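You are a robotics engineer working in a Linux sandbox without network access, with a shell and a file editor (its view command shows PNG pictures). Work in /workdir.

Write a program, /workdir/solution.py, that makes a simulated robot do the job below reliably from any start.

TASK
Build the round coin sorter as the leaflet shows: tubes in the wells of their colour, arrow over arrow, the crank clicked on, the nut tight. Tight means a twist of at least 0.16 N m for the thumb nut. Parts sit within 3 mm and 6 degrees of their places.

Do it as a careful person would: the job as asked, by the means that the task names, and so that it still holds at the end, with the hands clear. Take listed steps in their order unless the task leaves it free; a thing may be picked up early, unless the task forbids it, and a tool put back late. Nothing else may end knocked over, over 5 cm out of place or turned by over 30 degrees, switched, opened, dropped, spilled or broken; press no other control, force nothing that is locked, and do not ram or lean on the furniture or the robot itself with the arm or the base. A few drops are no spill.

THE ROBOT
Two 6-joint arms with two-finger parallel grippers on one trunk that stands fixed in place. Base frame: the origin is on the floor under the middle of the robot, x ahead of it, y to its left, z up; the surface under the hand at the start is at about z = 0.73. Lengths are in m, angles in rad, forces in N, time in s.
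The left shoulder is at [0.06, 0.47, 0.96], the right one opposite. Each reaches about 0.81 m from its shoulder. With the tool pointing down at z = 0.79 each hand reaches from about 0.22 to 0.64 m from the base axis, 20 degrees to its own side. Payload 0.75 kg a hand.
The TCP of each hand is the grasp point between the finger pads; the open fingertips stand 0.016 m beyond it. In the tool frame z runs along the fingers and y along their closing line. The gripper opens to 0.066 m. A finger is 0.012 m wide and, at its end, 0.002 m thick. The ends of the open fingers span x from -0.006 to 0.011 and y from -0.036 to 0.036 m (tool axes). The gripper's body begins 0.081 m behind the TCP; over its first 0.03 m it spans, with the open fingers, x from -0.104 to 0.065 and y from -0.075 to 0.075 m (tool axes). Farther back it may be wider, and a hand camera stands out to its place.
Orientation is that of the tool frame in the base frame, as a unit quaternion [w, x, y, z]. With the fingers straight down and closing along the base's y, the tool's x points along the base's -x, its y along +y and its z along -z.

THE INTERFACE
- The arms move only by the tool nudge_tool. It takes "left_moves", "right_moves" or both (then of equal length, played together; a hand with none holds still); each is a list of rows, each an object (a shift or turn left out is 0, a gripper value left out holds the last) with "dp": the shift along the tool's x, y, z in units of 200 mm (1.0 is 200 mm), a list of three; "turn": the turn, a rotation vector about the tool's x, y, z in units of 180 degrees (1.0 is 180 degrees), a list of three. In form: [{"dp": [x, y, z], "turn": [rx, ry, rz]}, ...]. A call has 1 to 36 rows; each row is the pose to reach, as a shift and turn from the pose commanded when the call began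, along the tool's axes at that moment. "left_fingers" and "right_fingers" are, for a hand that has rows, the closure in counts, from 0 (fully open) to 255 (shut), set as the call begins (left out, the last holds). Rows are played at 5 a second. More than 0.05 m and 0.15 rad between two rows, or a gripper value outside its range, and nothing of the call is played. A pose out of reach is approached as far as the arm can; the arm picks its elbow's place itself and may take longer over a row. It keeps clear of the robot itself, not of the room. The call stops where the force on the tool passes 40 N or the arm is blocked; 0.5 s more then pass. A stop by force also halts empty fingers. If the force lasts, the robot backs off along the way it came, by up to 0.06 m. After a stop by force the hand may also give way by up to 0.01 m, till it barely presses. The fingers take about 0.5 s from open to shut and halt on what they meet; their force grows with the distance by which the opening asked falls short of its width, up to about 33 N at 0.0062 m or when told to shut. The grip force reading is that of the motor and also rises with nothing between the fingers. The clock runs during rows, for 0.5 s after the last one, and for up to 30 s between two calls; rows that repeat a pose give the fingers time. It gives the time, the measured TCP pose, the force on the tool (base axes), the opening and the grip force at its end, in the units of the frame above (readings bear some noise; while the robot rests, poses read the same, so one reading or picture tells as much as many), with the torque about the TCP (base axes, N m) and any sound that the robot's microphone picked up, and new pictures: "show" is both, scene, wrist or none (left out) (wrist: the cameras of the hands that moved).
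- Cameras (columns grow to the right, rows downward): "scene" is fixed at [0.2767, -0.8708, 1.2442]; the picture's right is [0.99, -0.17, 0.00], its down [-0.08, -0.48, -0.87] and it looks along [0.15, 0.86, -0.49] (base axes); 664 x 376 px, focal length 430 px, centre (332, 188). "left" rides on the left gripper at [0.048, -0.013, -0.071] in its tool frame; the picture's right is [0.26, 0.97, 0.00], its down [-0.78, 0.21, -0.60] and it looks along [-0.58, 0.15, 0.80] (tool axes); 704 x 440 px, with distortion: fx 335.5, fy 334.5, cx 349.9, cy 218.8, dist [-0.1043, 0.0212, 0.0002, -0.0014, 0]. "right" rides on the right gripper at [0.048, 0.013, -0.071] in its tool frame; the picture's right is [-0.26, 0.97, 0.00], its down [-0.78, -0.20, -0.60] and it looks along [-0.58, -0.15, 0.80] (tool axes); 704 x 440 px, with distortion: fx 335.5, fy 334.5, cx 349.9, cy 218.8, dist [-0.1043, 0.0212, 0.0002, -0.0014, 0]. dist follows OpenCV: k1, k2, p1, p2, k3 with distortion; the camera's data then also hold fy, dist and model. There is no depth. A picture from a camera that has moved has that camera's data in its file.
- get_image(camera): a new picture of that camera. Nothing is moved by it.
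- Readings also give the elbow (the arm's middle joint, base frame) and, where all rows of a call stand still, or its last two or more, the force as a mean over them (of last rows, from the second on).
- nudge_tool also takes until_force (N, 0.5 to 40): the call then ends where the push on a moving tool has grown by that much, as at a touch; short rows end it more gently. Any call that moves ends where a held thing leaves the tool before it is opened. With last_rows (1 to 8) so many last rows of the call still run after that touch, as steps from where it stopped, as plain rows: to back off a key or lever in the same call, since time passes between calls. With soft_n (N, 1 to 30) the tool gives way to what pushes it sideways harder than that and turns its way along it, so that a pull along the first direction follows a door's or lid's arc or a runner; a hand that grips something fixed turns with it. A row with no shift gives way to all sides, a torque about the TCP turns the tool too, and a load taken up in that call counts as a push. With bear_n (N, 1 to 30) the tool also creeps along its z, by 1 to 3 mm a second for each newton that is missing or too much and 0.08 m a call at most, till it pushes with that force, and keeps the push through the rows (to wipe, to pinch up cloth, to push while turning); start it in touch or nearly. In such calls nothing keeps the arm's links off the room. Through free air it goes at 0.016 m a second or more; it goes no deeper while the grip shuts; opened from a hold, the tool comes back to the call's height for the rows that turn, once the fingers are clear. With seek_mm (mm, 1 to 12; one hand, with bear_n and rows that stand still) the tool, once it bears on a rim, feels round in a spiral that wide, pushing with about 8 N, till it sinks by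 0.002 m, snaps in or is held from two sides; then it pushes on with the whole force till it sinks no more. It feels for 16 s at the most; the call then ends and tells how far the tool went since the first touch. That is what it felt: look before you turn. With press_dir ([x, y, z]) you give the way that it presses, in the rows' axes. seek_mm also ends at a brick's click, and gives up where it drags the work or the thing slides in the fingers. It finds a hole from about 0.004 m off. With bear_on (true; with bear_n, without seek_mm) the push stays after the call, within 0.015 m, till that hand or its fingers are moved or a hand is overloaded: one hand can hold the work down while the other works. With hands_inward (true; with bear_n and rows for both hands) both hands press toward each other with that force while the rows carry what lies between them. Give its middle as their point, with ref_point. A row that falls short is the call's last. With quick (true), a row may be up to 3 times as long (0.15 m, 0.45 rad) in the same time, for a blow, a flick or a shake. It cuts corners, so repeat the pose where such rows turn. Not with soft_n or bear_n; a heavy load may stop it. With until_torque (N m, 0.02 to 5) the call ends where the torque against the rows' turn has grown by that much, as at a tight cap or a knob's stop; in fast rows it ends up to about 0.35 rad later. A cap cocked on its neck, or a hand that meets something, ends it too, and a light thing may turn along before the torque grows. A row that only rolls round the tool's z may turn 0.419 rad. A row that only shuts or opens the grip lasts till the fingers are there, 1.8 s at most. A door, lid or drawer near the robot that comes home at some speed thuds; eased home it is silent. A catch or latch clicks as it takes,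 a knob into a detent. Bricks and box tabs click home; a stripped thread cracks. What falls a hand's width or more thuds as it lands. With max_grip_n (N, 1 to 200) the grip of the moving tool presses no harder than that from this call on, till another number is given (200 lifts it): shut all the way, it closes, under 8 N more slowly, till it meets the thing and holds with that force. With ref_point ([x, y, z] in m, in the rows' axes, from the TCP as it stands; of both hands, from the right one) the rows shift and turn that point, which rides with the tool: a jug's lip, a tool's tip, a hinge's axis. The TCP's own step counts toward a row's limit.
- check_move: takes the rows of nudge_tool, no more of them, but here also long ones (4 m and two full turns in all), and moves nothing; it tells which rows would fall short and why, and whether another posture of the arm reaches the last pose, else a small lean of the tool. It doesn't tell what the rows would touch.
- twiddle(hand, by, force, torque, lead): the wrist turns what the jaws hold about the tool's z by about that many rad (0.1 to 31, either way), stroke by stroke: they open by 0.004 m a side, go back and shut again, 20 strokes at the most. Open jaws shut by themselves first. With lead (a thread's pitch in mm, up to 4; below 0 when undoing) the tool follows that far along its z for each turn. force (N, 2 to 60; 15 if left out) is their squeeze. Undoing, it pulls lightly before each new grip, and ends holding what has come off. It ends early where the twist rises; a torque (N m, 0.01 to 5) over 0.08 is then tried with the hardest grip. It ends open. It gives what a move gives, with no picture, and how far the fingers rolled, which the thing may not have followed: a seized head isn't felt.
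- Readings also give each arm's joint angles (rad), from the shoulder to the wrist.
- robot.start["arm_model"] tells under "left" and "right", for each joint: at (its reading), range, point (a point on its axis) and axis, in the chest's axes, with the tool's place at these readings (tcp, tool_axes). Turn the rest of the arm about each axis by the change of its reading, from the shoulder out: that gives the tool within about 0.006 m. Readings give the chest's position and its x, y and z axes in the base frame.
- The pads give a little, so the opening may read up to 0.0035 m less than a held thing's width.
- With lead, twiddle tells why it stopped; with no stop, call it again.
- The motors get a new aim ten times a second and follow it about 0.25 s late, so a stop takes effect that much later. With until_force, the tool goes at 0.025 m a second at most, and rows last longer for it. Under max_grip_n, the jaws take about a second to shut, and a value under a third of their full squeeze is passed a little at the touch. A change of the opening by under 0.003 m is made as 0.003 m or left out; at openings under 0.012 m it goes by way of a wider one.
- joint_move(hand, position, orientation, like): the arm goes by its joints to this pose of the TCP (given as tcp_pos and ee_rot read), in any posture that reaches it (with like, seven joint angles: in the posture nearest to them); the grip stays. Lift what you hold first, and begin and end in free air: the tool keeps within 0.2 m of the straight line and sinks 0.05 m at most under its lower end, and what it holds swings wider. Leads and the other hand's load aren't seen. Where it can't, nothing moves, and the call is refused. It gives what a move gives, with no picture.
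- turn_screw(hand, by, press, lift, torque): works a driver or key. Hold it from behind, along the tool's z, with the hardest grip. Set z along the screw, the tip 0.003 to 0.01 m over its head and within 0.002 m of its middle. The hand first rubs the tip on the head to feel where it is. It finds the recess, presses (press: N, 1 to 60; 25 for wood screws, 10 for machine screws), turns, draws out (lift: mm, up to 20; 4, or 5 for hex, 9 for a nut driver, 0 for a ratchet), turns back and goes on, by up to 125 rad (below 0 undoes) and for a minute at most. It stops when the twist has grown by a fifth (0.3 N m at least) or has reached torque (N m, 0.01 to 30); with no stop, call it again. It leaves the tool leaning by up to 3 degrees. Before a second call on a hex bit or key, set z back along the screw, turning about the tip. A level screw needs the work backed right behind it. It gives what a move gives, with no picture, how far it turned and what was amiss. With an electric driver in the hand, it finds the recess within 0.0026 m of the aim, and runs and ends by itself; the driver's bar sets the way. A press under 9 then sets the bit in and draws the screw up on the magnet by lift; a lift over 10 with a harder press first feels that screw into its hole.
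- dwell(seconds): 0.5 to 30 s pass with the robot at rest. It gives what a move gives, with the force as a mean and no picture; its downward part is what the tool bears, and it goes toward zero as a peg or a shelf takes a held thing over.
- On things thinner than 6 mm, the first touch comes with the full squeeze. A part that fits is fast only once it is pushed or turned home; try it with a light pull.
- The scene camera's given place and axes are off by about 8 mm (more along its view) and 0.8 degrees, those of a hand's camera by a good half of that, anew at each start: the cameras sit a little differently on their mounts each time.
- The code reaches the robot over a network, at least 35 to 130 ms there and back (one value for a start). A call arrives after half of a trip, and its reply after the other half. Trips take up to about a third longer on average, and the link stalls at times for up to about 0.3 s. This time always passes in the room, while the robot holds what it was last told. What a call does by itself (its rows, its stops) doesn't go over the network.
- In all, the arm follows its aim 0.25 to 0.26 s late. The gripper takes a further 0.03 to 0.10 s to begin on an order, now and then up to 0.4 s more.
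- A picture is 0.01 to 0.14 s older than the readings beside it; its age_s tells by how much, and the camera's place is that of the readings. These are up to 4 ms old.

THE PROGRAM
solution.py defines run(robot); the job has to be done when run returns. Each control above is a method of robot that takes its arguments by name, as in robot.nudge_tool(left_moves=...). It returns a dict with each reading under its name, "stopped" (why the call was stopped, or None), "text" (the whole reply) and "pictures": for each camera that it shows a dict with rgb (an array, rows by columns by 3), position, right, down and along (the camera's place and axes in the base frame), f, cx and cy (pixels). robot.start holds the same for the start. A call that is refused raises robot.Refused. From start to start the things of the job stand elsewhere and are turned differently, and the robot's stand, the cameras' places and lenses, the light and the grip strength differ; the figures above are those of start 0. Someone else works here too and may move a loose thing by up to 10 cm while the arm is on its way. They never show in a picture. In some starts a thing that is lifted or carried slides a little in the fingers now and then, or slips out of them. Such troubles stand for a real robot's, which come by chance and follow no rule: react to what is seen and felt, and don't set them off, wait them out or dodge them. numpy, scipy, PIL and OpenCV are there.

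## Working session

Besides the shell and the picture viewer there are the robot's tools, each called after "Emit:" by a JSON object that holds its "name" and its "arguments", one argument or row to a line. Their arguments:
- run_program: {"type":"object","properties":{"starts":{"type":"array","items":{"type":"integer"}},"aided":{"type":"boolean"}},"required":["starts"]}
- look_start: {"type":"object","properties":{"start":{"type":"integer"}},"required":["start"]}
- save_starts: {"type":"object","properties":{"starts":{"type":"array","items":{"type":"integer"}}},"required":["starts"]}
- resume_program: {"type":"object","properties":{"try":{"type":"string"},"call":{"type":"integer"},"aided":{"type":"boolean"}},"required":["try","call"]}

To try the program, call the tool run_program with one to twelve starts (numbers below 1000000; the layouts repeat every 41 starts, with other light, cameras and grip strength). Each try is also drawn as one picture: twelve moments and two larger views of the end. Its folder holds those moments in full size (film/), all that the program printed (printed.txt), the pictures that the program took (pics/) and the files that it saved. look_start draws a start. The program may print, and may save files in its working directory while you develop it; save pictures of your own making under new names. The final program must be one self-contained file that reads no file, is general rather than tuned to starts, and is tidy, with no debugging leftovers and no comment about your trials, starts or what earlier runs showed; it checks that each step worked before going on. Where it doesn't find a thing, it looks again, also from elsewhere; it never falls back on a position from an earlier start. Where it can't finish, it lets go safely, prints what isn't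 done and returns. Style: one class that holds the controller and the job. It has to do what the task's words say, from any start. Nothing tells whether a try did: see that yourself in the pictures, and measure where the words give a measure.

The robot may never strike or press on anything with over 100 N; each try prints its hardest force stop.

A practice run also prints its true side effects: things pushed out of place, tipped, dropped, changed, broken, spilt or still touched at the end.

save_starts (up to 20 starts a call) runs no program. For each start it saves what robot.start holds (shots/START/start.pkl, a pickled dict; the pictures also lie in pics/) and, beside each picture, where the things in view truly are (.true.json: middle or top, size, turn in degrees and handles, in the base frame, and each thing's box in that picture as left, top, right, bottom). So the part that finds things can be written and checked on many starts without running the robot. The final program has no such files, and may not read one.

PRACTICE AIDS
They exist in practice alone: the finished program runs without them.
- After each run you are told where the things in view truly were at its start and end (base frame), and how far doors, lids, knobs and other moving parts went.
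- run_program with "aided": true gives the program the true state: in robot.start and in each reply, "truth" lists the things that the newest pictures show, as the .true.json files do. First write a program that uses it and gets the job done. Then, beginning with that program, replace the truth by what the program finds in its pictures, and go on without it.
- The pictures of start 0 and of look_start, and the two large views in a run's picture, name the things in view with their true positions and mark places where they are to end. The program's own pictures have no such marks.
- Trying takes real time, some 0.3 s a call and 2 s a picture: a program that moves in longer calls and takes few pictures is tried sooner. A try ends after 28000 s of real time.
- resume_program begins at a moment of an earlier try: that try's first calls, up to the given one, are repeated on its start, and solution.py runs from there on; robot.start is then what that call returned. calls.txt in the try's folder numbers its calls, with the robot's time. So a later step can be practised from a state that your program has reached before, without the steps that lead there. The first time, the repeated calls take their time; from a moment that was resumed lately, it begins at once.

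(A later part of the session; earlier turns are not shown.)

```bash
cd /workdir && cat src/b_vision.py
```

```text
# ---------------------------------------------------------------- vision

# Convex pieces that cover a finger, in tool axes and mm; y counts outward from its pad.
FINGER_HULLS = (
    [(8, 0, 16), (8, 2, 16), (-2, 0, 16), (-2, 2, 16), (15, 18, -20), (-10, 18, -20),
     (20, 4, -65), (-17, 4, -65), (20, 30, -50), (-17, 30, -65)],
    [(x, y, z) for y in (5, 27)
     for x, z in ((15, -25), (24, -39), (28.5, -48), (29, -54), (25, -68), (-10, -68))])
# How many pixels away a fit seeks edges, round by round, from a good guess and from a poor one.
NEAR, FAR = (6, 4, 3, 2, 2), (10, 7, 5, 3, 2, 2)


def camera_pose(picture):
    axes = np.array([picture['right'], picture['down'], picture['along']]).T
    return frame(picture['position'], Rotation.from_matrix(axes).as_matrix())


def pixels(view, points):
    """Where points given in the camera's axes show in the picture."""
    depth = np.maximum(points[..., 2], 1e-3)
    x, y = points[..., 0] / depth, points[..., 1] / depth
    r2 = np.minimum(x * x + y * y, 4)
    fx, fy, cx, cy, k1, k2, p1, p2, k3 = view.lens
    gain = 1 + r2 * (k1 + r2 * (k2 + r2 * k3))
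    return np.stack([(x * gain + 2 * p1 * x * y + p2 * (r2 + 2 * x * x)) * fx + cx,
                     (y * gain + p1 * (r2 + 2 * y * y) + 2 * p2 * x * y) * fy + cy], -1)


def sample(image, uv, mode=cv2.INTER_LINEAR):
    rows = np.ascontiguousarray(uv, np.float32).reshape(len(uv), -1, 2)
    values = [cv2.remap(image, rows[i:i + 30000], None, mode) for i in range(0, len(rows), 30000)]
    return np.concatenate(values).reshape(uv.shape[:-1] + image.shape[2:])


def make_view(picture, tool, mount, opening, gains, margin):
    """A picture with its camera's pose, and the part of it that the fingers leave free."""
    image = cv2.GaussianBlur(picture['rgb'].astype(np.float32), (0, 0), 0.7) * np.float32(gains)
    lens = [picture['f'], picture['fy'], picture['cx'] - 0.5, picture['cy'] - 0.5, *picture['dist']]
    view = Record(image=image, white=255 * gains, lens=[float(v) for v in lens], tool=tool,
                  camera=tool @ mount, fields={})
    free = np.zeros(image.shape[:2], np.uint8)
    free[2:-2, 2:-2] = 1
    for side in (-1, 1):
        for hull in FINGER_HULLS:
            corners = (np.array(hull) * MM + [0, opening / 2, 0]) * [1, side, 1]
            points = np.linspace(corners[:, None], corners[None], 5).reshape(-1, 3)
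            points = carry(inverse(mount), points)
            points = points[points[:, 2] > 0.3 * np.hypot(points[:, 0], points[:, 1])]
            hull = cv2.convexHull(pixels(view, points).astype(np.int32))
            cv2.fillConvexPoly(free, hull, 0)
            cv2.polylines(free, [hull], True, 0, 2 * margin)
    view.free = free
    return view


def edge_field(view, blur):
    """The directions of the picture's edges (as doubled angles), spread over `blur` pixels."""
    if blur not in view.fields:
        root = 16 * np.sqrt(view.image + 8)
        gx, gy = cv2.Sobel(root, -1, 1, 0) / 8, cv2.Sobel(root, -1, 0, 1) / 8
        field = np.dstack([(gx * gx - gy * gy).sum(2), 2 * (gx * gy).sum(2)])
        field *= (view.free / (np.linalg.norm(field, axis=2) + 40))[..., None]
        view.fields[blur] = cv2.GaussianBlur(field, (0, 0), blur)
    return view.fields[blur]


def hidden_by(solid, points, eye, margin):
    """Which points the cylinder, grown by `margin`, hides from the eye (all in its own axes)."""
    ray, start = eye - points, points[:, :2] - solid.centre
    a = (ray[:, :2] ** 2).sum(1) + 1e-12
    b = (start * ray[:, :2]).sum(1)
    chord = np.sqrt(np.maximum(b * b - a * ((start ** 2).sum(1) - (solid.radius + margin) ** 2), 0))
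    levels = np.sort((np.array([[solid.low + 0.2 * MM], [solid.high - 0.2 * MM]]) - points[:, 2])
                     / (ray[:, 2] + 1e-12), axis=0)
    enter = np.maximum(np.maximum((-b - chord) / a, levels[0]), 0)
    leave = np.minimum(np.minimum((-b + chord) / a, levels[1]), 1)
    hidden = leave > enter
    for *centre, radius in solid.holes:
        ends = points[:, :2] + np.stack([enter, leave])[..., None] * ray[:, :2]
        hidden &= np.linalg.norm(ends - centre, axis=2).max(0) > radius - margin
    return hidden


def contour(view, things, others=()):
    """The edges of things, given as (shape, pose), that neither they nor the others hide."""
    eye, samples, owners = view.camera[:3, 3], [], []
    for index, (form, pose) in enumerate(things):
        edges = [form.edges]
        for solid in form.solids:
            if solid.outlined:
                x, y = carry(inverse(pose), eye)[:2] - solid.centre
                spread = np.arccos(min(solid.radius / (np.hypot(x, y) + 1e-9), 1))
                for angle in np.arctan2(y, x) + np.array([-spread, spread]):
                    foot = solid.centre + polar(solid.radius, angle / DEG)
                    if spread > 0.1:
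                        edges.append(line((*foot, solid.low), (*foot, solid.high), 2.5 * MM))
        edges = np.vstack(edges)
        samples.append(np.c_[carry(pose, edges[:, :3]), edges[:, 3:] @ pose[:3, :3].T])
        owners.append(np.full(len(edges), index))
    samples, owners = np.vstack(samples), np.concatenate(owners)
    keep = np.ones(len(samples), bool)
    for index, (form, pose) in enumerate([*things, *others]):
        points, local_eye = carry(inverse(pose), samples[:, :3]), carry(inverse(pose), eye)
        margin = np.where(owners == index, -0.3 * MM, 0.8 * MM)
        for solid in form.solids:
            keep[keep] = ~hidden_by(solid, points[keep], local_eye, margin[keep])
    return samples[keep]


def trace(view, samples, placings):
    """Pixels and unit normals of edge samples under each of a stack of placings."""
    to_camera = (inverse(view.camera) @ placings).astype(samples.dtype)
    axes = to_camera[:, :3, :3].transpose(0, 2, 1)
    points = samples[:, :3] @ axes + to_camera[:, None, :3, 3]
    uv = pixels(view, points)
    along = pixels(view, points + 0.3 * MM * (samples[:, 3:] @ axes)) - uv
    along /= np.hypot(along[..., :1], along[..., 1:]) + 1e-9
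    return uv, np.stack([along[..., 1], -along[..., 0]], -1)


def colour_match(view, form, poses):
    """How well, from 0 to 1, the picture has the part's colour where each pose would put it."""
    to_camera = inverse(view.camera) @ poses
    uv = pixels(view, form.painted @ to_camera[:, :3, :3].transpose(0, 2, 1)
                + to_camera[:, None, :3, 3])
    free = sample(view.free, uv, cv2.INTER_NEAREST)
    seen, likeness = sample(view.image, uv) + 6, 0
    for exposure in (1, 1.6):
        wanted = np.minimum(exposure * form.colour, view.white) + 6
        hue = np.linalg.norm(seen / seen.sum(-1, keepdims=True) - wanted / wanted.sum(), axis=-1)
        light = np.log(seen.sum(-1) / wanted.sum())
        likeness = np.maximum(likeness, np.exp(-0.5 * (hue / 0.1) ** 2 - 0.5 * (light / 0.8) ** 2))
    return (likeness * free).sum(1) / np.maximum(free.sum(1), 0.25 * free.shape[1])


def placed(things, pose):
    return [(form, pose @ at) for form, at in things]


def best_poses(view, things, poses, spacing, count, others=()):
    """The few well separated poses of a stack that best fit the things' edges to the picture."""
    middle = poses[len(poses) // 2]
    samples = contour(view, placed(things, middle), others)
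    if len(samples) < 8:
        return []
    samples = samples[np.linspace(0, len(samples) - 1, min(len(samples), 120)).astype(int)]
    distance = np.linalg.norm(samples[:, :3] - view.camera[:3, 3], axis=1).mean()
    field = edge_field(view, round(float(np.clip(0.5 * spacing * view.lens[0] / distance, 1, 5))))
    scores = []
    for chunk in np.array_split(poses, len(poses) // 4000 + 1):
        uv, normal = trace(view, samples.astype(np.float32), chunk @ inverse(middle))
        nx, ny, edge = normal[..., 0], normal[..., 1], sample(field, uv)
        seen = sample(view.free, uv, cv2.INTER_NEAREST).sum(1)
        agreement = edge[..., 0] * (nx * nx - ny * ny) + edge[..., 1] * 2 * nx * ny
        scores.append(agreement.sum(1) / np.sqrt(np.maximum(seen, 10)))
    scores, best = np.concatenate(scores), []
    while len(best) < count and scores.max() > 0:
        best.append(poses[scores.argmax()])
        scores[np.linalg.norm(poses[:, :3, 3] - best[-1][:3, 3], axis=1) < 2.5 * spacing] = 0
    return best


def nearest_edges(view, uv, normal, reach):
    """How far along each normal the picture has an edge, and whether it has one at all."""
    steps = np.arange(-reach - 1, reach + 1.01, 0.5)
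    path = uv[:, None] + steps[:, None] * normal[:, None]
    sideways = normal[:, None, ::-1] * [1, -1]
    left, mid, right = (sample(view.image, path + k * sideways) for k in (-1, 0, 1))
    profile = (left + mid + right) / 3
    slope = np.linalg.norm(profile[:, 2:] - profile[:, :-2], axis=2)
    before, here, after = slope[:, :-2], slope[:, 1:-1], slope[:, 2:]
    across = np.linalg.norm(right - left, axis=2)[:, 2:-2] / 2
    peak = (here >= before) & (here > after) & (here > 1.7 * across) & (here > 2.5)
    peak &= sample(view.free, path[:, 2:-2], cv2.INTER_NEAREST) > 0
    merit = peak * np.sqrt(here) * np.exp(-0.5 * (steps[2:-2] / reach) ** 2)
    pick = (np.arange(len(uv)), merit.argmax(1))
    a, b, c = before[pick], here[pick], after[pick]
    return steps[2:-2][pick[1]] + 0.25 * (a - c) / np.minimum(a - 2 * b + c, -1e-6), peak[pick]


def fit(view, things, spread, others=(), reaches=NEAR, pivot=None):
    """Move things as one body until their edges lie on the picture's.

    `spread` tells how far they may plausibly shift, and turn about the pivot (six values). The
    result holds that step, the first thing's pose, the number of edge samples in view, and the
    share of them that the picture confirms.
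    """
    first = things[0][1]
    origin = frame(first[:3, 3] if pivot is None else pivot)
    total, prior = np.zeros(6), np.diag(1 / np.square(spread))
    result = Record(step=total, pose=first, seen=0, share=0.0, whole=0.0)
    for reach in reaches:
        pose = moved(origin, total)
        samples = contour(view, placed(things, pose @ inverse(origin)), others)
        if len(samples) < 8:
            break
        probes = [moved(origin, total + 1e-5 * e) @ inverse(pose) for e in np.eye(7, 6, -1)]
        uv, normal = trace(view, samples, np.array(probes))
        seen = sample(view.free, uv[0], cv2.INTER_NEAREST) > 0
        if seen.sum() < 8:
            break
        uv, normal = uv[:, seen], normal[0, seen]
        offset, found = nearest_edges(view, uv[0], normal, reach)
        jacobian = ((uv[1:] - uv[0]) * normal).sum(2).T / 1e-5
        step = np.zeros(6)
        for _ in range(6):
            miss = (offset - jacobian @ step) / max(0.5, reach / 3)
            weighted = jacobian.T * found / (1 + miss ** 2) ** 2 / 0.5 ** 2
            step = np.linalg.solve(weighted @ jacobian + prior, weighted @ offset - prior @ total)
        total = total + step
        confirmed = found & (np.abs(offset - jacobian @ step) < 0.9)
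        result = Record(step=total, pose=moved(origin, total) @ inverse(origin) @ first,
                        seen=int(seen.sum()), share=confirmed.mean(), whole=seen.mean())
    return result


def merit(found):
    return found.share * np.sqrt(found.seen * found.colour)


def sightings(view, form, centre, radius, yaws, spread, riders=(), count=3):
    """Fits of a part that rests near `centre`, the most convincing first.

    `riders` are the things that it carries, in its own axes; the last of them gives the colour.
    """
    things = [(form, np.eye(4)), *riders]
    top, on_top = things[-1]
    spacing = 3 * MM if radius > 30 * MM else 1.5 * MM
    x, y = np.mgrid[-radius:radius + 1e-6:spacing, -radius:radius + 1e-6:spacing].reshape(2, -1)
    spots = centre + np.c_[x, y, 0 * x]
    if form.period:
        spots, yaws = np.tile(spots, (len(yaws), 1)), np.repeat(yaws, len(spots))
    else:
        toward = view.camera[:3, 3] - spots
        yaws = np.arctan2(toward[:, 1], toward[:, 0])
    poses = np.tile(np.eye(4), (len(spots), 1, 1))
    poses[:, :3, 3] = spots
    poses[:, 0, 0] = poses[:, 1, 1] = np.cos(yaws)
    poses[:, 1, 0], poses[:, 0, 1] = np.sin(yaws), -np.sin(yaws)
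    poses = poses @ form.rest
    poses = np.concatenate([chunk[colour_match(view, top, chunk @ on_top) > 0.3]
                            for chunk in np.array_split(poses, len(poses) // 4000 + 1)])
    fits = []
    for pose in best_poses(view, things, poses, spacing, count) if len(poses) else ():
        found = fit(view, placed(things, pose), spread, reaches=(8, 6, 4, 3, 2, 2))
        found.colour = colour_match(view, top, found.pose[None] @ on_top)[0]
        fits.append(found)
    return sorted(fits, key=merit, reverse=True)
```

```bash
cd /workdir && sed -n 275,605p src/d_job.py
```

```text
        return (found.share > 0.62 and found.colour > 0.35 and -7 * MM < found.step[2] < 4 * MM
                and found.seen > (35 if found.whole > 0.7 else 100)
                and all(colour_match(view, r, found.pose[None]) < found.colour for r in rivals)
                and all(np.linalg.norm(position - p[:3, 3]) > 15 * MM for _, p in others))

    def spot(self, view, name, centre, radius):
        """The pose of the named loose part if it stands within `radius` of the centre."""
        form = SHAPES[name]
        yaws = np.arange(-30, 31, 5) * DEG + (yaw_of(self.poses[name]) if name in self.poses else 0)
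        for found in sightings(view, form, centre, radius, yaws, LOOSE,
                               count=6 if name in PILLARS else 3):
            if self.is_convincing(view, name, found):
                return standing(form, found.pose)
        return None

    def recognise(self, view, name, centre, radius):
        """The best fit of the named part near the centre, however it is turned or has fallen."""
        fits = []
        for form in [SHAPES[name], *FALLEN_SHAPES.get(name, ())]:
            yaws = np.arange(-0.5, 0.5, 7.5 * DEG / max(form.period, 1)) * form.period
            spread = LOOSE if form is SHAPES[name] else TUMBLED
            fits += [Record(form=form, **vars(found))
                     for found in sightings(view, form, centre, radius, yaws, spread, count=6)
                     if self.is_convincing(view, name, found)
                     and clearance(found.pose[None, :3, 3], self.things(self.built)) > 0]
        return max(fits, key=merit, default=None)

    def survey(self, arm, names):
        """Look over the arm's side of the table until the named parts are found."""
        for x, y in PART_AIMS:
            if all(name in self.poses for name in names):
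                return
            aim = np.array([x, y * np.sign(arm.shoulder[1]), TRAY_FLOOR])
            view = self.look_at(arm, aim, 0.33)
            for name in names:
                if name not in self.poses:
                    pose = self.spot(view, name, aim, 0.21)
                    if pose is not None:
                        self.poses[name] = pose

    def search(self, name, last):
        """Look for a missing part: first near where it was, then all over the table, twice."""
        aims = [(x, y * side) for x, y in PART_AIMS for side in (-1, 1)]
        for swing in (0, 60):
            for aim in [last, *sorted(aims, key=lambda aim: np.linalg.norm(aim - last))]:
                aim = np.r_[aim, TRAY_FLOOR]
                view = self.look_at(self.nearer_arm(aim), aim, 0.3, swing)
                found = self.recognise(view, name, aim, 0.13)
                if found and name in FALLEN_SHAPES:
                    # Which way up it lies shows best in the middle of the picture.
                    middle = carry(found.pose, found.form.edges[:, :3].mean(0))
                    view = self.look_at(self.nearer_arm(middle), middle, 0.26, swing)
                    found = self.recognise(view, name, np.r_[found.pose[:2, 3], TRAY_FLOOR], 21 * MM)
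                if found:
                    return found
        raise RuntimeError(f'the {name} was not found')

    # ------------------------------------------------------------ calibration

    def sight_base(self, view, centre, radius, yaws):
        """Find the bare base in a view whose camera pose is only roughly known, and keep it."""
        spread = np.r_[[0.02] * 3, 0.08, 0.08, 0.2]
        for height in (0, 0.02, -0.02):
            for found in sightings(view, SHAPES['base'], centre + UP * height, radius, yaws, spread):
                if found.share < 0.4:
                    continue
                found = fit(view, [(SHAPES['base'], found.pose)], spread)
                # The gauge plate has the same ring of holes.
                rival = fit(view, [(SHAPES['gauge plate'], raised(found.pose, -4 * MM))], spread)
                if found.share > max(0.7, rival.share) and found.seen > 250:
                    self.base_views.append(Record(arm=view.arm, joints=view.joints,
                                                  base=inverse(view.camera) @ found.pose))
                    return found.pose
        return None

    def fit_calibration(self, moves):
        """Find the errors of both arms and the base's places with which its views agree best.

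        `moves` holds the numbers of the views that show the base in a new place.
        """
        def seen_base(view, calibration):
            return (true_forward(view.arm, view.joints, calibration)[0]
                    @ true_mount(view.arm, calibration) @ view.base)

        def misfits(x):
            rows = []
            for number, view in enumerate(self.base_views):
                bx, by, yaw = x[38:].reshape(-1, 3)[sum(move <= number for move in moves) - 1]
                seen = seen_base(view, x[:19] if view.arm is self.arms[0] else x[19:38])
                rows.append(step_between(upright((bx, by, BASE_TOP), yaw), seen) / VIEW_SPREAD)
            return np.concatenate([*rows, x[:38] / np.tile(CALIBRATION_SPREAD, 2)])

        guess = [arm.calibration for arm in self.arms]
        for view in (self.base_views[move] for move in sorted(moves)):
            pose = seen_base(view, view.arm.calibration)
            guess.append([*pose[:2, 3], yaw_of(pose)])
        return least_squares(misfits, np.concatenate(guess), method='lm', x_scale=0.01, ftol=1e-4)

    def solve_calibration(self):
        """Calibrate the arms from the views of the base; tells whether these agree.

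        Someone may have moved the base between two of them.
        """
        best, count = self.fit_calibration(self.base_moves), len(self.base_views)
        if np.abs(best.fun).max() > 6:
            fits = {move: self.fit_calibration(self.base_moves | {move})
                    for move in range(max(count - 4, 0), count)}
            move = min(fits, key=lambda move: fits[move].cost)
            if fits[move].cost < best.cost / 3:
                self.base_moves.add(move)
                best = fits[move]
        self.arms[0].calibration, self.arms[1].calibration = best.x[:19], best.x[19:38]
        self.poses['base'] = upright((*best.x[-3:-1], BASE_TOP), best.x[-1])
        return np.abs(best.fun).max() < 20

    def find_base(self, arm):
        known = [self.poses['base'][:2, 3]] if 'base' in self.poses else []
        for yaws in (np.arange(-30, 31, 5), np.arange(-180, 180, 5)):
            for aim in [*known, *BASE_AIMS]:
                aim = np.r_[aim, BASE_TOP]
                view = self.look_at(arm, aim, 0.3, tilt=5)
                pose = self.sight_base(view, aim, 0.15, yaws * DEG)
                if pose is not None:
                    grey = np.median(sample(view.image, pixels(view, carry(
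                        inverse(view.camera) @ pose, SHAPES['base'].painted))), axis=0)
                    gains = arm.gains * SHAPES['base'].colour / grey
                    arm.gains = gains / gains.mean()
                    return
        raise RuntimeError('the base was not found')

    def circle_base(self, arm, views):
        """Look at the base from several sides, each aimed by what the others have taught."""
        self.find_base(arm)
        for swing, tilt, lean, distance in views:
            self.solve_calibration()
            base = self.poses['base']
            view = self.look_at(arm, base[:3, 3], distance, swing, tilt, lean)
            yaws = yaw_of(base) + np.arange(-8, 9, 2) * DEG
            if self.sight_base(view, base[:3, 3], 0.035, yaws) is None:
                self.base_moves.add(len(self.base_views))
                self.find_base(arm)
        arm.calibrated = True
        return self.solve_calibration()

    def calibrate(self, views):
        """Calibrate both arms on the base; begin anew if its views don't agree."""
        for _ in range(3):
            self.base_moves.add(len(self.base_views))
            if all(self.circle_base(arm, views) for arm in self.arms):
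                return
            self.base_views, self.base_moves = [], set()
            for arm in self.arms:
                arm.calibration, arm.calibrated = np.zeros(19), False
        raise RuntimeError('the views of the base do not agree')

    # ------------------------------------------------------------ gripping

    def plan_grip(self, arm, name, goal):
        """The tool's pose in the part's axes that best suits both where it is and its goal."""
        form = SHAPES[name]
        options = [(frame(point, pointing_down(yaw, tilt * DEG)) @ frame(-PAD), yaw, tilt)
                   for point, yaw in form.grips for tilt in range(0, 41, 4)]
        grips = np.array([option[0] for option in options])
        cost = np.array([float(option[2]) for option in options])
        for pose, play in ((self.poses[name], 12 * MM), (goal, 4 * MM)):
            tools = pose @ grips
            swing = [wrap(yaw_of(pose) + yaw - heading(arm, pose[:3, 3])) for _, yaw, _ in options]
            cost += 5 * np.square(swing) + 1000 * (np.abs(swing) > 130 * DEG)
            excess = np.array([stretch(arm, raised(tool, 20 * MM)) for tool in tools]) - REACH
            cost += 10 * np.maximum(excess / MM + 4, 0)
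            points = (hand_points(form.width + play) @ tools[:, :3, :3].transpose(0, 2, 1)
                      + tools[:, None, :3, 3])
            near = [(f, at) for f, at in self.things(without=[name])
                    if np.linalg.norm(at[:2, 3] - pose[:2, 3]) < 0.2]
            gap = clearance(points, near) / MM
            cost += 2 * np.maximum(4 - gap, 0) + 12 * np.maximum(1 - gap, 0)
        return grips[cost.argmin()]

    def grasp(self, arm, form, pose, grip):
        """Come down on a part with the tool at `grip` in its axes, and shut the fingers on it."""
        tool = pose @ grip
        above = max(pose[2, 3] + form.solids[0].high - carry(tool, PAD)[2], 0) + 16 * MM
        self.glide(arm, [raised(tool, above)], 0.08, opening=min(form.width + 12 * MM, WIDE_OPEN))
        self.settle(arm, raised(tool, above), PAD, 1.5 * MM)
        if self.lower(arm, tool, PAD, 15 * MM) > 4 * MM:
            return False
        self.settle(arm, tool, PAD, 1 * MM)
        self.set_fingers(arm, 0)
        return abs(arm.opening - form.width) < 5 * MM

    def release(self, arm, name):
        """Open the fingers a little and draw them up off the part."""
        arm.held = None
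        self.set_fingers(arm, SHAPES[name].width + SHAPES[name].slack)
        self.glide(arm, [raised(self.tool(arm), 35 * MM)], 0.05)

    # ------------------------------------------------------------ lost parts

    def has_room(self, arm, tool, opening):
        """Tell whether the hand can be at this pose, however tilted, without touching anything."""
        local = np.vstack([hand_points(opening), WRIST_POINTS])
        points = carry(tool, local)
        if ((points[:, 2] - TRAY_FLOOR < 0.15 * (6 * MM - local[:, 2])).any()
                or tool[0, 2] < -0.25 or stretch(arm, tool) > REACH
                or clearance(points, self.things()) < 3 * MM):
            return False
        joints = solve_joints(arm, true_forward, tool, arm.joints)
        return abs(joints[3]) < 1.7 and 0.35 < joints[4] < 2 and abs(wrap(joints[5])) < ROLL_LIMIT

    def plan_turn(self, arm, form, pose):
        """A grip on a fallen part, and the most upright pose in which it can set the part down."""
        start = upright((*pose[:2, 3], TRAY_FLOOR)) @ on_floor(form.edges, pose[:3, :3])
        opening, options = form.width + 12 * MM, []
        for spin in np.arange(0, 2 * np.pi - 0.1, form.period):
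            spun = upright((0, 0, 0), spin)
            grips = [spun @ frame(point, pointing_down(yaw, tilt * DEG)) @ frame(-PAD - UP * 2 * MM)
                     for point, yaw in form.grips for tilt in range(-180, 180, 4)]
            grips = [grip for grip in grips if self.has_room(arm, start @ grip, opening)]
            for roll in range(-180, 180, 4):
                end = on_floor(form.edges, turn([0, roll * DEG, 0])) @ inverse(spun)
                for grip in grips:
                    tilts = np.arccos([-(at @ grip)[2, 2] for at in (start, end)])
                    if tilts[1] < 65 * DEG:
                        options.append((abs(roll) + tilts.max(), grip, end))
        for _, grip, end in sorted(options, key=lambda option: option[0]):
            for spot in (self.clearing, pose[:2, 3]):
                # The part is rolled about the table's x, so that the hand tilts sideways.
                for yaw in (-90, 90):
                    goal = upright((*spot, TRAY_FLOOR), yaw * DEG) @ end
                    if (self.has_room(arm, goal @ grip, opening)
                            and clearance(carry(goal, form.edges[:, :3]), self.things()) > 15 * MM):
                        return grip, goal
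        raise RuntimeError('a fallen part lies where the hand has no room')

    def turn_over(self, form, pose):
        """Roll a fallen part toward upright by tilting the hand; returns where it then lies."""
        arm = self.nearer_arm(pose[:3, 3])
        grip, goal = self.plan_turn(arm, form, pose)
        self.travel(arm, pose @ grip @ frame(UP * -45 * MM), WIDE_OPEN)
        # So far tilted, the hand is some way from where it is reckoned: it takes its own look.
        floor = pose @ inverse(form.rest)
        fits = sightings(self.look(arm), form, floor[:3, 3], 24 * MM,
                         yaw_of(floor) + np.arange(-12, 13, 4) * DEG, np.r_[[5 * MM] * 3, TUMBLED[3:]])
        if fits and fits[0].share > 0.45:
            pose = fits[0].pose
        if self.grasp(arm, form, pose, grip):
            pose, grip = goal, inverse(pose) @ self.tool(arm)
            self.glide(arm, [raised(self.tool(arm), 20 * MM)], 0.03, free=False)
            self.travel(arm, raised(goal @ grip, 25 * MM))
            self.lower(arm, raised(goal @ grip, -5 * MM), PAD, 6 * MM, steer=False)
            self.relax(arm)
        self.set_fingers(arm, form.width + form.slack)
        self.glide(arm, [self.tool(arm) @ frame(UP * -45 * MM)], 0.04)
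        return pose

    def recover(self, name):
        """Find a missing part, and stand it up if it has fallen over."""
        pose = self.poses.pop(name, self.poses['base'])
        for _ in range(7):
            found = self.search(name, pose[:2, 3])
            if found.form is SHAPES[name]:
                self.poses[name] = standing(found.form, found.pose)
                return
            pose = self.turn_over(found.form, found.pose)
        raise RuntimeError(f'the {name} has fallen over and could not be stood up')

    # ------------------------------------------------------------ the sorter's stand

    def seat_of(self, name):
        anchor = 'gauge plate' if 'gauge plate' in self.built else 'base'
        return self.poses[anchor] @ inverse(SHAPES[anchor].seat) @ SHAPES[name].seat

    def shift_sorter(self, shift):
        for name in self.built:
            self.poses[name] = shift @ self.poses[name]

    def check_sorter(self, view, pivot, others=()):
        """Bring the sorter's pose up to date, most exactly at the pivot; tells whether it is there."""
        spread = np.r_[2 * MM, 2 * MM, 0.7 * MM, 0.002, 0.002, 0.02]
        covered = TUBES if len(self.built) > len(TUBES) + len(PILLARS) else ()
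        for reaches in (NEAR, (14, *FAR)):
            found = fit(view, self.things(self.built, covered), spread, [*others, *self.things(covered)],
                        reaches, pivot)
            if found.share > 0.45:
                break
        if found.seen > 60 and found.share > 0.45:
            self.shift_sorter(upright(pivot + found.step[:3], found.step[5]) @ frame(-pivot))
        return found.share > 0.38

    def find_sorter(self, newest=()):
        """Look for the sorter with a free arm; returns how far it is from where it was."""
        base = self.poses['base']
        riders = placed(self.things([*self.built[1:], *newest]), inverse(base))
        yaws = yaw_of(base) + np.arange(-40, 41, 5) * DEG
        for aim in [base[:2, 3], *BASE_AIMS]:
            aim = np.r_[aim, BASE_TOP]
            arm = self.nearer_arm(aim)
            view = self.look_at(arm, aim, 0.33)
            for found in sightings(view, SHAPES['base'], aim, 0.13, yaws, LOOSE, riders):
                if found.share > 0.42 and found.seen > 150 and abs(found.step[2]) < 7 * MM:
                    self.shift_sorter(upright(found.pose[:3, 3], yaw_of(found.pose)) @ inverse(base))
                    return np.linalg.norm(found.pose[:2, 3] - base[:2, 3])
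        raise RuntimeError('the sorter was not found')

    def working_spot(self):
        """Where on the free table between the parts both arms reach the base, one of them plumb."""
        base, shoulder = self.poses['base'][:3, 3], self.arms[1].shoulder
        discs = np.array([[*carry(pose, [*solid.centre, 0])[:2], solid.radius]
                          for form, pose in self.things(without=['base']) for solid in form.solids])
        x = min(base[0], (discs[:, 0] - discs[:, 2]).min() + 0.095)
        on_left = discs[:, 1] > base[1]
        most = max(base[1], (discs[:, 1] - discs[:, 2])[on_left].min(initial=1) - 0.13)
        least = min(base[1], (discs[:, 1] + discs[:, 2])[~on_left].max(initial=-1) + 0.125)
        plumb = shoulder[1] - np.sqrt(PLUMB_REACH ** 2 - (x - shoulder[0]) ** 2)
        y = max(plumb, 0.015) if most > min(plumb, -least) else -plumb
        return upright((x, np.clip(y, least, most), BASE_TOP))

    def pull_sorter(self, tolerance):
        """Slide the sorter to the working spot: by the web between two wells, or by a tube."""
        handle = [name for name in self.built if name == 'base' or name in TUBES][-1]
        for _ in range(0 if 'gauge plate' in self.built else 5):
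            base, pose = self.poses['base'], self.poses[handle]
            if np.linalg.norm(self.stand[:2, 3] - base[:2, 3]) < tolerance:
                return
            arm = self.nearer_arm(base[:3, 3])
            if self.check_sorter(self.look_at(arm, base[:3, 3], 0.22), pose[:3, 3]):
                pose = self.poses[handle]
                goal = self.stand @ inverse(self.poses['base']) @ pose
                grip = self.plan_grip(arm, handle, goal)
                self.travel(arm, raised(pose @ grip, 0.04))
                if self.grasp(arm, SHAPES[handle], pose, grip):
```

```bash
cd /workdir && cat src/c_arm.py && cat mk.py && cat x4.py && cat t43.py && cat t46.py && cat t45.py
```

```text
# ---------------------------------------------------------------- arms

JOINTS = [0, 1, 3, 4, 5, 6]   # the readings that belong to real joints
HAND_LENGTH = 0.2             # from the wrist's centre to the TCP
ROLL_LIMIT = 2.8              # of the wrist's last joint, either way
REACH = 0.586                 # from the shoulder to the wrist's centre, the elbow still bent
WRIST_POINTS = np.array([(*polar(60, a), z) for a in range(0, 360, 45) for z in (-140, -200)]) * MM

STIFFNESS = np.array([75, 300, 200, 40, 40, 20])   # of the joints, in N m per rad
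SINKING = np.array([0, 1, 0, 0, 0, 0])              # the joints' directions as the hand goes down

# An arm's calibration: joint offsets, the camera's shift and turn on its mount, the sag of four
# joints per metre of lever, and the shift of the whole arm. These are their plausible sizes.
CALIBRATION_SPREAD = np.r_[0.02, 0.02, 0.02, [0.06] * 3, [0.004] * 3, [0.006] * 3, [0.015] * 4,
                           0.004, 0.004, 0.006]
VIEW_SPREAD = np.r_[[0.2 * MM] * 3, [0.06 * DEG] * 3]   # how exactly one view tells the base's pose


def make_arm(side, start):
    model, chest = start['arm_model'][side], np.array(start['chest position'])
    axes = np.array(model['axis'])[JOINTS]
    tool = frame(chest + model['tcp'],
                 Rotation.from_matrix(np.transpose(model['tool_axes'])).as_matrix())
    points = chest + np.array(model['point'])[JOINTS]
    # The last joint is counted about the tool's z, the way a screw goes in, on either arm.
    sense = np.r_[np.ones(5), np.sign(axes[5] @ tool[:3, 2])]
    zero = np.array(model['at'])[JOINTS] * sense
    return Record(side=side, axes=axes * (sense / np.linalg.norm(axes, axis=1))[:, None],
                  points=points, sense=sense, zero=zero, tool=tool, shoulder=points[1],
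                  mount=inverse(tool) @ camera_pose(start['pictures'][side]),
                  joints=zero, command=None, direction=np.zeros(6), friction=np.zeros((2, 6)),
                  calibration=np.zeros(19), calibrated=False, gains=np.ones(3), held=None, grip=None)


def forward(arm, joints):
    """The tool's pose as the robot reckons it, and its Jacobian."""
    pose, axes, points = np.eye(4), [], []
    for axis, point, angle in zip(arm.axes, arm.points, joints - arm.zero):
        axes.append(pose[:3, :3] @ axis)
        points.append(carry(pose, point))
        rotation = turn(axis * angle)
        pose = pose @ frame(point - rotation @ point, rotation)
    pose = pose @ arm.tool
    return pose, np.vstack([np.cross(axes, pose[:3, 3] - points).T, np.transpose(axes)])


def true_forward(arm, joints, calibration=None):
    """Where the tool really is at these joint readings, and its Jacobian."""
    c = arm.calibration if calibration is None else calibration
    sag = forward(arm, joints)[1][2] * np.r_[0, c[12:16], 0]
    pose, jacobian = forward(arm, joints + c[:6] + sag)
    return frame(c[16:]) @ pose, jacobian


def true_mount(arm, calibration=None):
    return moved(arm.mount, (arm.calibration if calibration is None else calibration)[6:12])


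def solve_joints(arm, model, pose, joints):
    """Joint angles near the given ones at which `model` puts the tool at the pose."""
    for _ in range(25):
        now, jacobian = model(arm, joints)
        step = np.linalg.solve(jacobian.T @ jacobian + 1e-7 * np.eye(6),
                               jacobian.T @ step_between(now, pose))
        joints = joints + step / max(1, np.abs(step).max() / 0.4)
        if np.abs(step).max() < 1e-5:
            break
    return joints


def stretch(arm, pose):
    return np.linalg.norm(carry(pose, [0, 0, -HAND_LENGTH]) - arm.shoulder)


def within_reach(arm, pose, pivot=None, limit=REACH):
    """The pose, tilted about the pivot (else the TCP) as far as it takes for the arm to reach it."""
    pivot = pose[:3, 3] if pivot is None else pivot
    axis = np.cross(pivot - arm.shoulder, UP)
    axis /= np.linalg.norm(axis)
    for _ in range(40):
        excess = stretch(arm, pose) - limit
        if excess < 1e-4:
            break
        pose = frame(pivot, turn(axis * min(excess / 0.3, 0.05))) @ frame(-pivot) @ pose
    return pose


def heading(arm, point):
    return np.arctan2(point[1] - arm.shoulder[1], point[0] - arm.shoulder[0])


def lead(arm, joints, direction):
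    """By how much each joint's command must lead it to overcome weight and friction."""
    weight = forward(arm, joints)[1][2] * [0, 0.048, 0.02, 0, 0.01, 0]
    friction = np.array([2.7, 7, 2.5, 1.5, 2.5, 2.5]) * 1e-3 + np.abs(weight) * [0, 0.55, 0.2, 0, 0, 0]
    return weight + direction * friction + np.where(direction > 0, *arm.friction)


def point_jacobian(arm, point):
    """How each joint shifts the tool's `point` and turns the tool."""
    tool, jacobian = true_forward(arm, arm.joints)
    jacobian[:3] += np.cross(jacobian[3:].T, tool[:3, :3] @ point).T
    return jacobian


def wrist_step(arm, point, wanted):
    """The step of the wrist's joints that shifts the tool's `point` by x, y and turns it by a yaw.

    They have far less play than the others, and the slight tilt that comes with it does no harm.
    """
    return np.r_[np.zeros(3), np.linalg.solve(point_jacobian(arm, point)[[0, 1, 5], 3:], wanted)]


def hand_points(opening):
    """Points on the surface of the fingers, the gripper's body and the camera, in tool axes."""
    points = []
    for depth in (0, 4, 8, 12, 16, 22, 28, 36):
        far, near, thick = -1.5 - 0.36 * depth, 8.4 + 0.2 * depth, 2.5 + 0.44 * depth
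        points += [(x, side * (opening / MM / 2 + y), 16 - depth) for side in (-1, 1)
                   for x, y in ((far, 0), (near, 0), (near, thick), (3, thick), (far, 2.5))]
    points += [(x, y, -81) for x in range(-104, 66, 24) for y in range(-75, 76, 25)]
    points += [(x, y, z) for x, z in ((66, -57), (48, -70)) for y in range(-36, 37, 8)]
    return np.array(points) * MM


def clearance(points, things):
    """The least distance of each set of points from things given as (shape, pose)."""
    least = np.full(points.shape[:-2], 0.1)
    for form, pose in things:
        local = carry(inverse(pose), points)
        for solid in form.solids:
            radial = np.linalg.norm(local[..., :2] - solid.centre, axis=-1) - solid.radius
            for *centre, radius in solid.holes:
                radial = np.maximum(radial, radius - np.linalg.norm(local[..., :2] - centre, axis=-1))
            least = np.minimum(least, np.maximum(radial, local[..., 2] - solid.high).min(-1))
    return least
"""mk.py 'script body' [verbose] [checkpoint file, call]...  -> solution.py (dev build)"""
import sys,textwrap
src=''.join(open('/workdir/src/%s.py'%f).read() for f in('a_geom','b_vision','c_arm','d_job','dev'))
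st=[(open(f,'rb').read(),int(n),f) for f,n in zip(sys.argv[3::2],sys.argv[4::2])]
src+='VERBOSE=%s\nSTATES=%r\ndef script(b):\n%s\n'%(sys.argv[2] if len(sys.argv)>2 else 0,st,textwrap.indent(sys.argv[1],'    '))
compile(src,'s','exec');open('/workdir/solution.py','w').write(src)
if not STATES:
    b.prepare()
    for name in PARTS[:PARTS.index('crank')]: b.mount(name)
rng = np.random.default_rng(int(b.poses['crank'][0,3]*1e6))
for k in range(9):
    name = ('crank','thumb nut','crank','thumb nut','collar','crank','thumb nut','crank','thumb nut')[k]
    if name not in b.poses: continue
    arm = b.nearer_arm(b.poses[name][:3,3])
    try:
        if not any(b.pick(arm, name) for _ in range(3)): continue
        spot = np.r_[b.clearing + rng.uniform(-.04,.04,2), TRAY_FLOOR+rng.uniform(.11,.14)]
        goal = frame(spot, pointing_down(rng.uniform(75,105)*DEG, rng.uniform(35,68)*DEG) @ turn(UP*(np.pi/2+rng.uniform(-.9,.9))))
        b.travel(arm, goal); arm.held=None; b.set_fingers(arm, .064)
        b.poses[name]=upright(spot); b.check('drop%d'%k); b.recover(name); b.say('DONE', k, name, ps(b.poses[name]))
    except RuntimeError as e: b.say('GAVE UP', k, name, e)
for name in PARTS[PARTS.index('crank'):]: b.mount(name)
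b.say('FINISHED', b.screw_on())
from lib import *
exec(open('src/d_job.py').read())
L=load(sys.argv[1]); name=sys.argv[2]; c=np.r_[eval(sys.argv[3]),.734]
b=CoinSorterBuilder.__new__(CoinSorterBuilder)
for n in map(int,sys.argv[4:]):
    v=getview(L[n]); b.poses={k:p for k,p in L[n]['poses'].items() if k!=name}; o=[]
    for i,form in enumerate([SHAPES[name],*FALLEN_SHAPES[name]]):
        yaws=np.arange(-0.5,0.5,7.5*DEG/max(form.period,1))*form.period
        F=sightings(v,form,c,.06,yaws,TUMBLED if i else LOOSE,count=6)
        if F: f=F[0]; o.append('%.1f n%d s%.2f c%.2f dz%.1f %s'%(merit(f),f.seen,f.share,f.colour,f.step[2]/MM,'Y' if b.is_convincing(v,name,f) else 'n'))
        else: o.append('-')
    print(n,*o,sep=' | ')
from lib import *
ims=[]
for r,ns in (('050_start174',(808,)),('050_start171',(620,632)),('050_start183',(628,640)),('050_start180',(557,))):
    L=load(r)
    for n in ns:
        v=getview(L[n]); F=FALLEN_SHAPES['thumb nut'][1]; d=v.camera[:3,:3]@np.linalg.inv(v.camera[:3,:3])
        ax=v.tool[:3,:3]@(np.array([.010,0,.016])-(inverse(v.tool)@v.camera)[:3,3]); c=v.camera[:3,3]+ax*(.741-v.camera[2,3])/ax[2]; c[2]=.734
        f=sightings(v,F,c,.021,np.arange(-180,180,7.5)*DEG,np.r_[.005,.005,.0015,.02,.02,.2],count=6)[0]; print(r,n,fs(f),f.colour,mm(f.pose[:3,3]))
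        ims.append(overlay(v,[(F,f.pose)],S=6,crop=230))
cv2.imwrite('v/m.png',np.vstack([np.hstack(ims[:3]),np.hstack(ims[3:])]))
import glob,re,sys
for f in sorted(glob.glob('runs/%s*/log.txt'%sys.argv[1])):
    print('==',f[5:-8]); on=len(sys.argv)>2; s=''; none=0
    for l in open(f):
        if 'checkpoint drop' in l: on=True; s='%s@%s: '%(l.split()[-1],l[1:].split()[0]); none=0
        if not on: continue
        n=l[1:].split()[0] if l[0]=='[' else ''
        if 'recognise' in l:
            if re.search(r'None [\d.]+ s',l): none+=1; continue
            m=re.search(r"\('(.*?)', 'n\d+ s([\d.]+)",l); s+=('-%d '%none if none else '')+'%s(%s) '%(m.group(1).replace('fallen ','F').replace('thumb ',''),m.group(2)[1:]); none=0
        if 'PLAN TURN' in l:
            m=re.search(r"l([\d.]+)', 'tilts (\d+) (\d+)",l); s+='PLAN@%s[%s] '%(n,'%.0f %s/%s'%(float(m.group(1)),m.group(2),m.group(3)) if m else None)
        if 'grasp fallen' in l and 'False' in l: s+='MISS '
        if '!!' in l and s: s+='STOP '
        if 'DONE' in l or 'GAVE' in l or 'FINISHED' in l: print('  ',s[:420],'-%d'%none if none else '',' '.join(l.split()[2:12])[:70]); s=''
```

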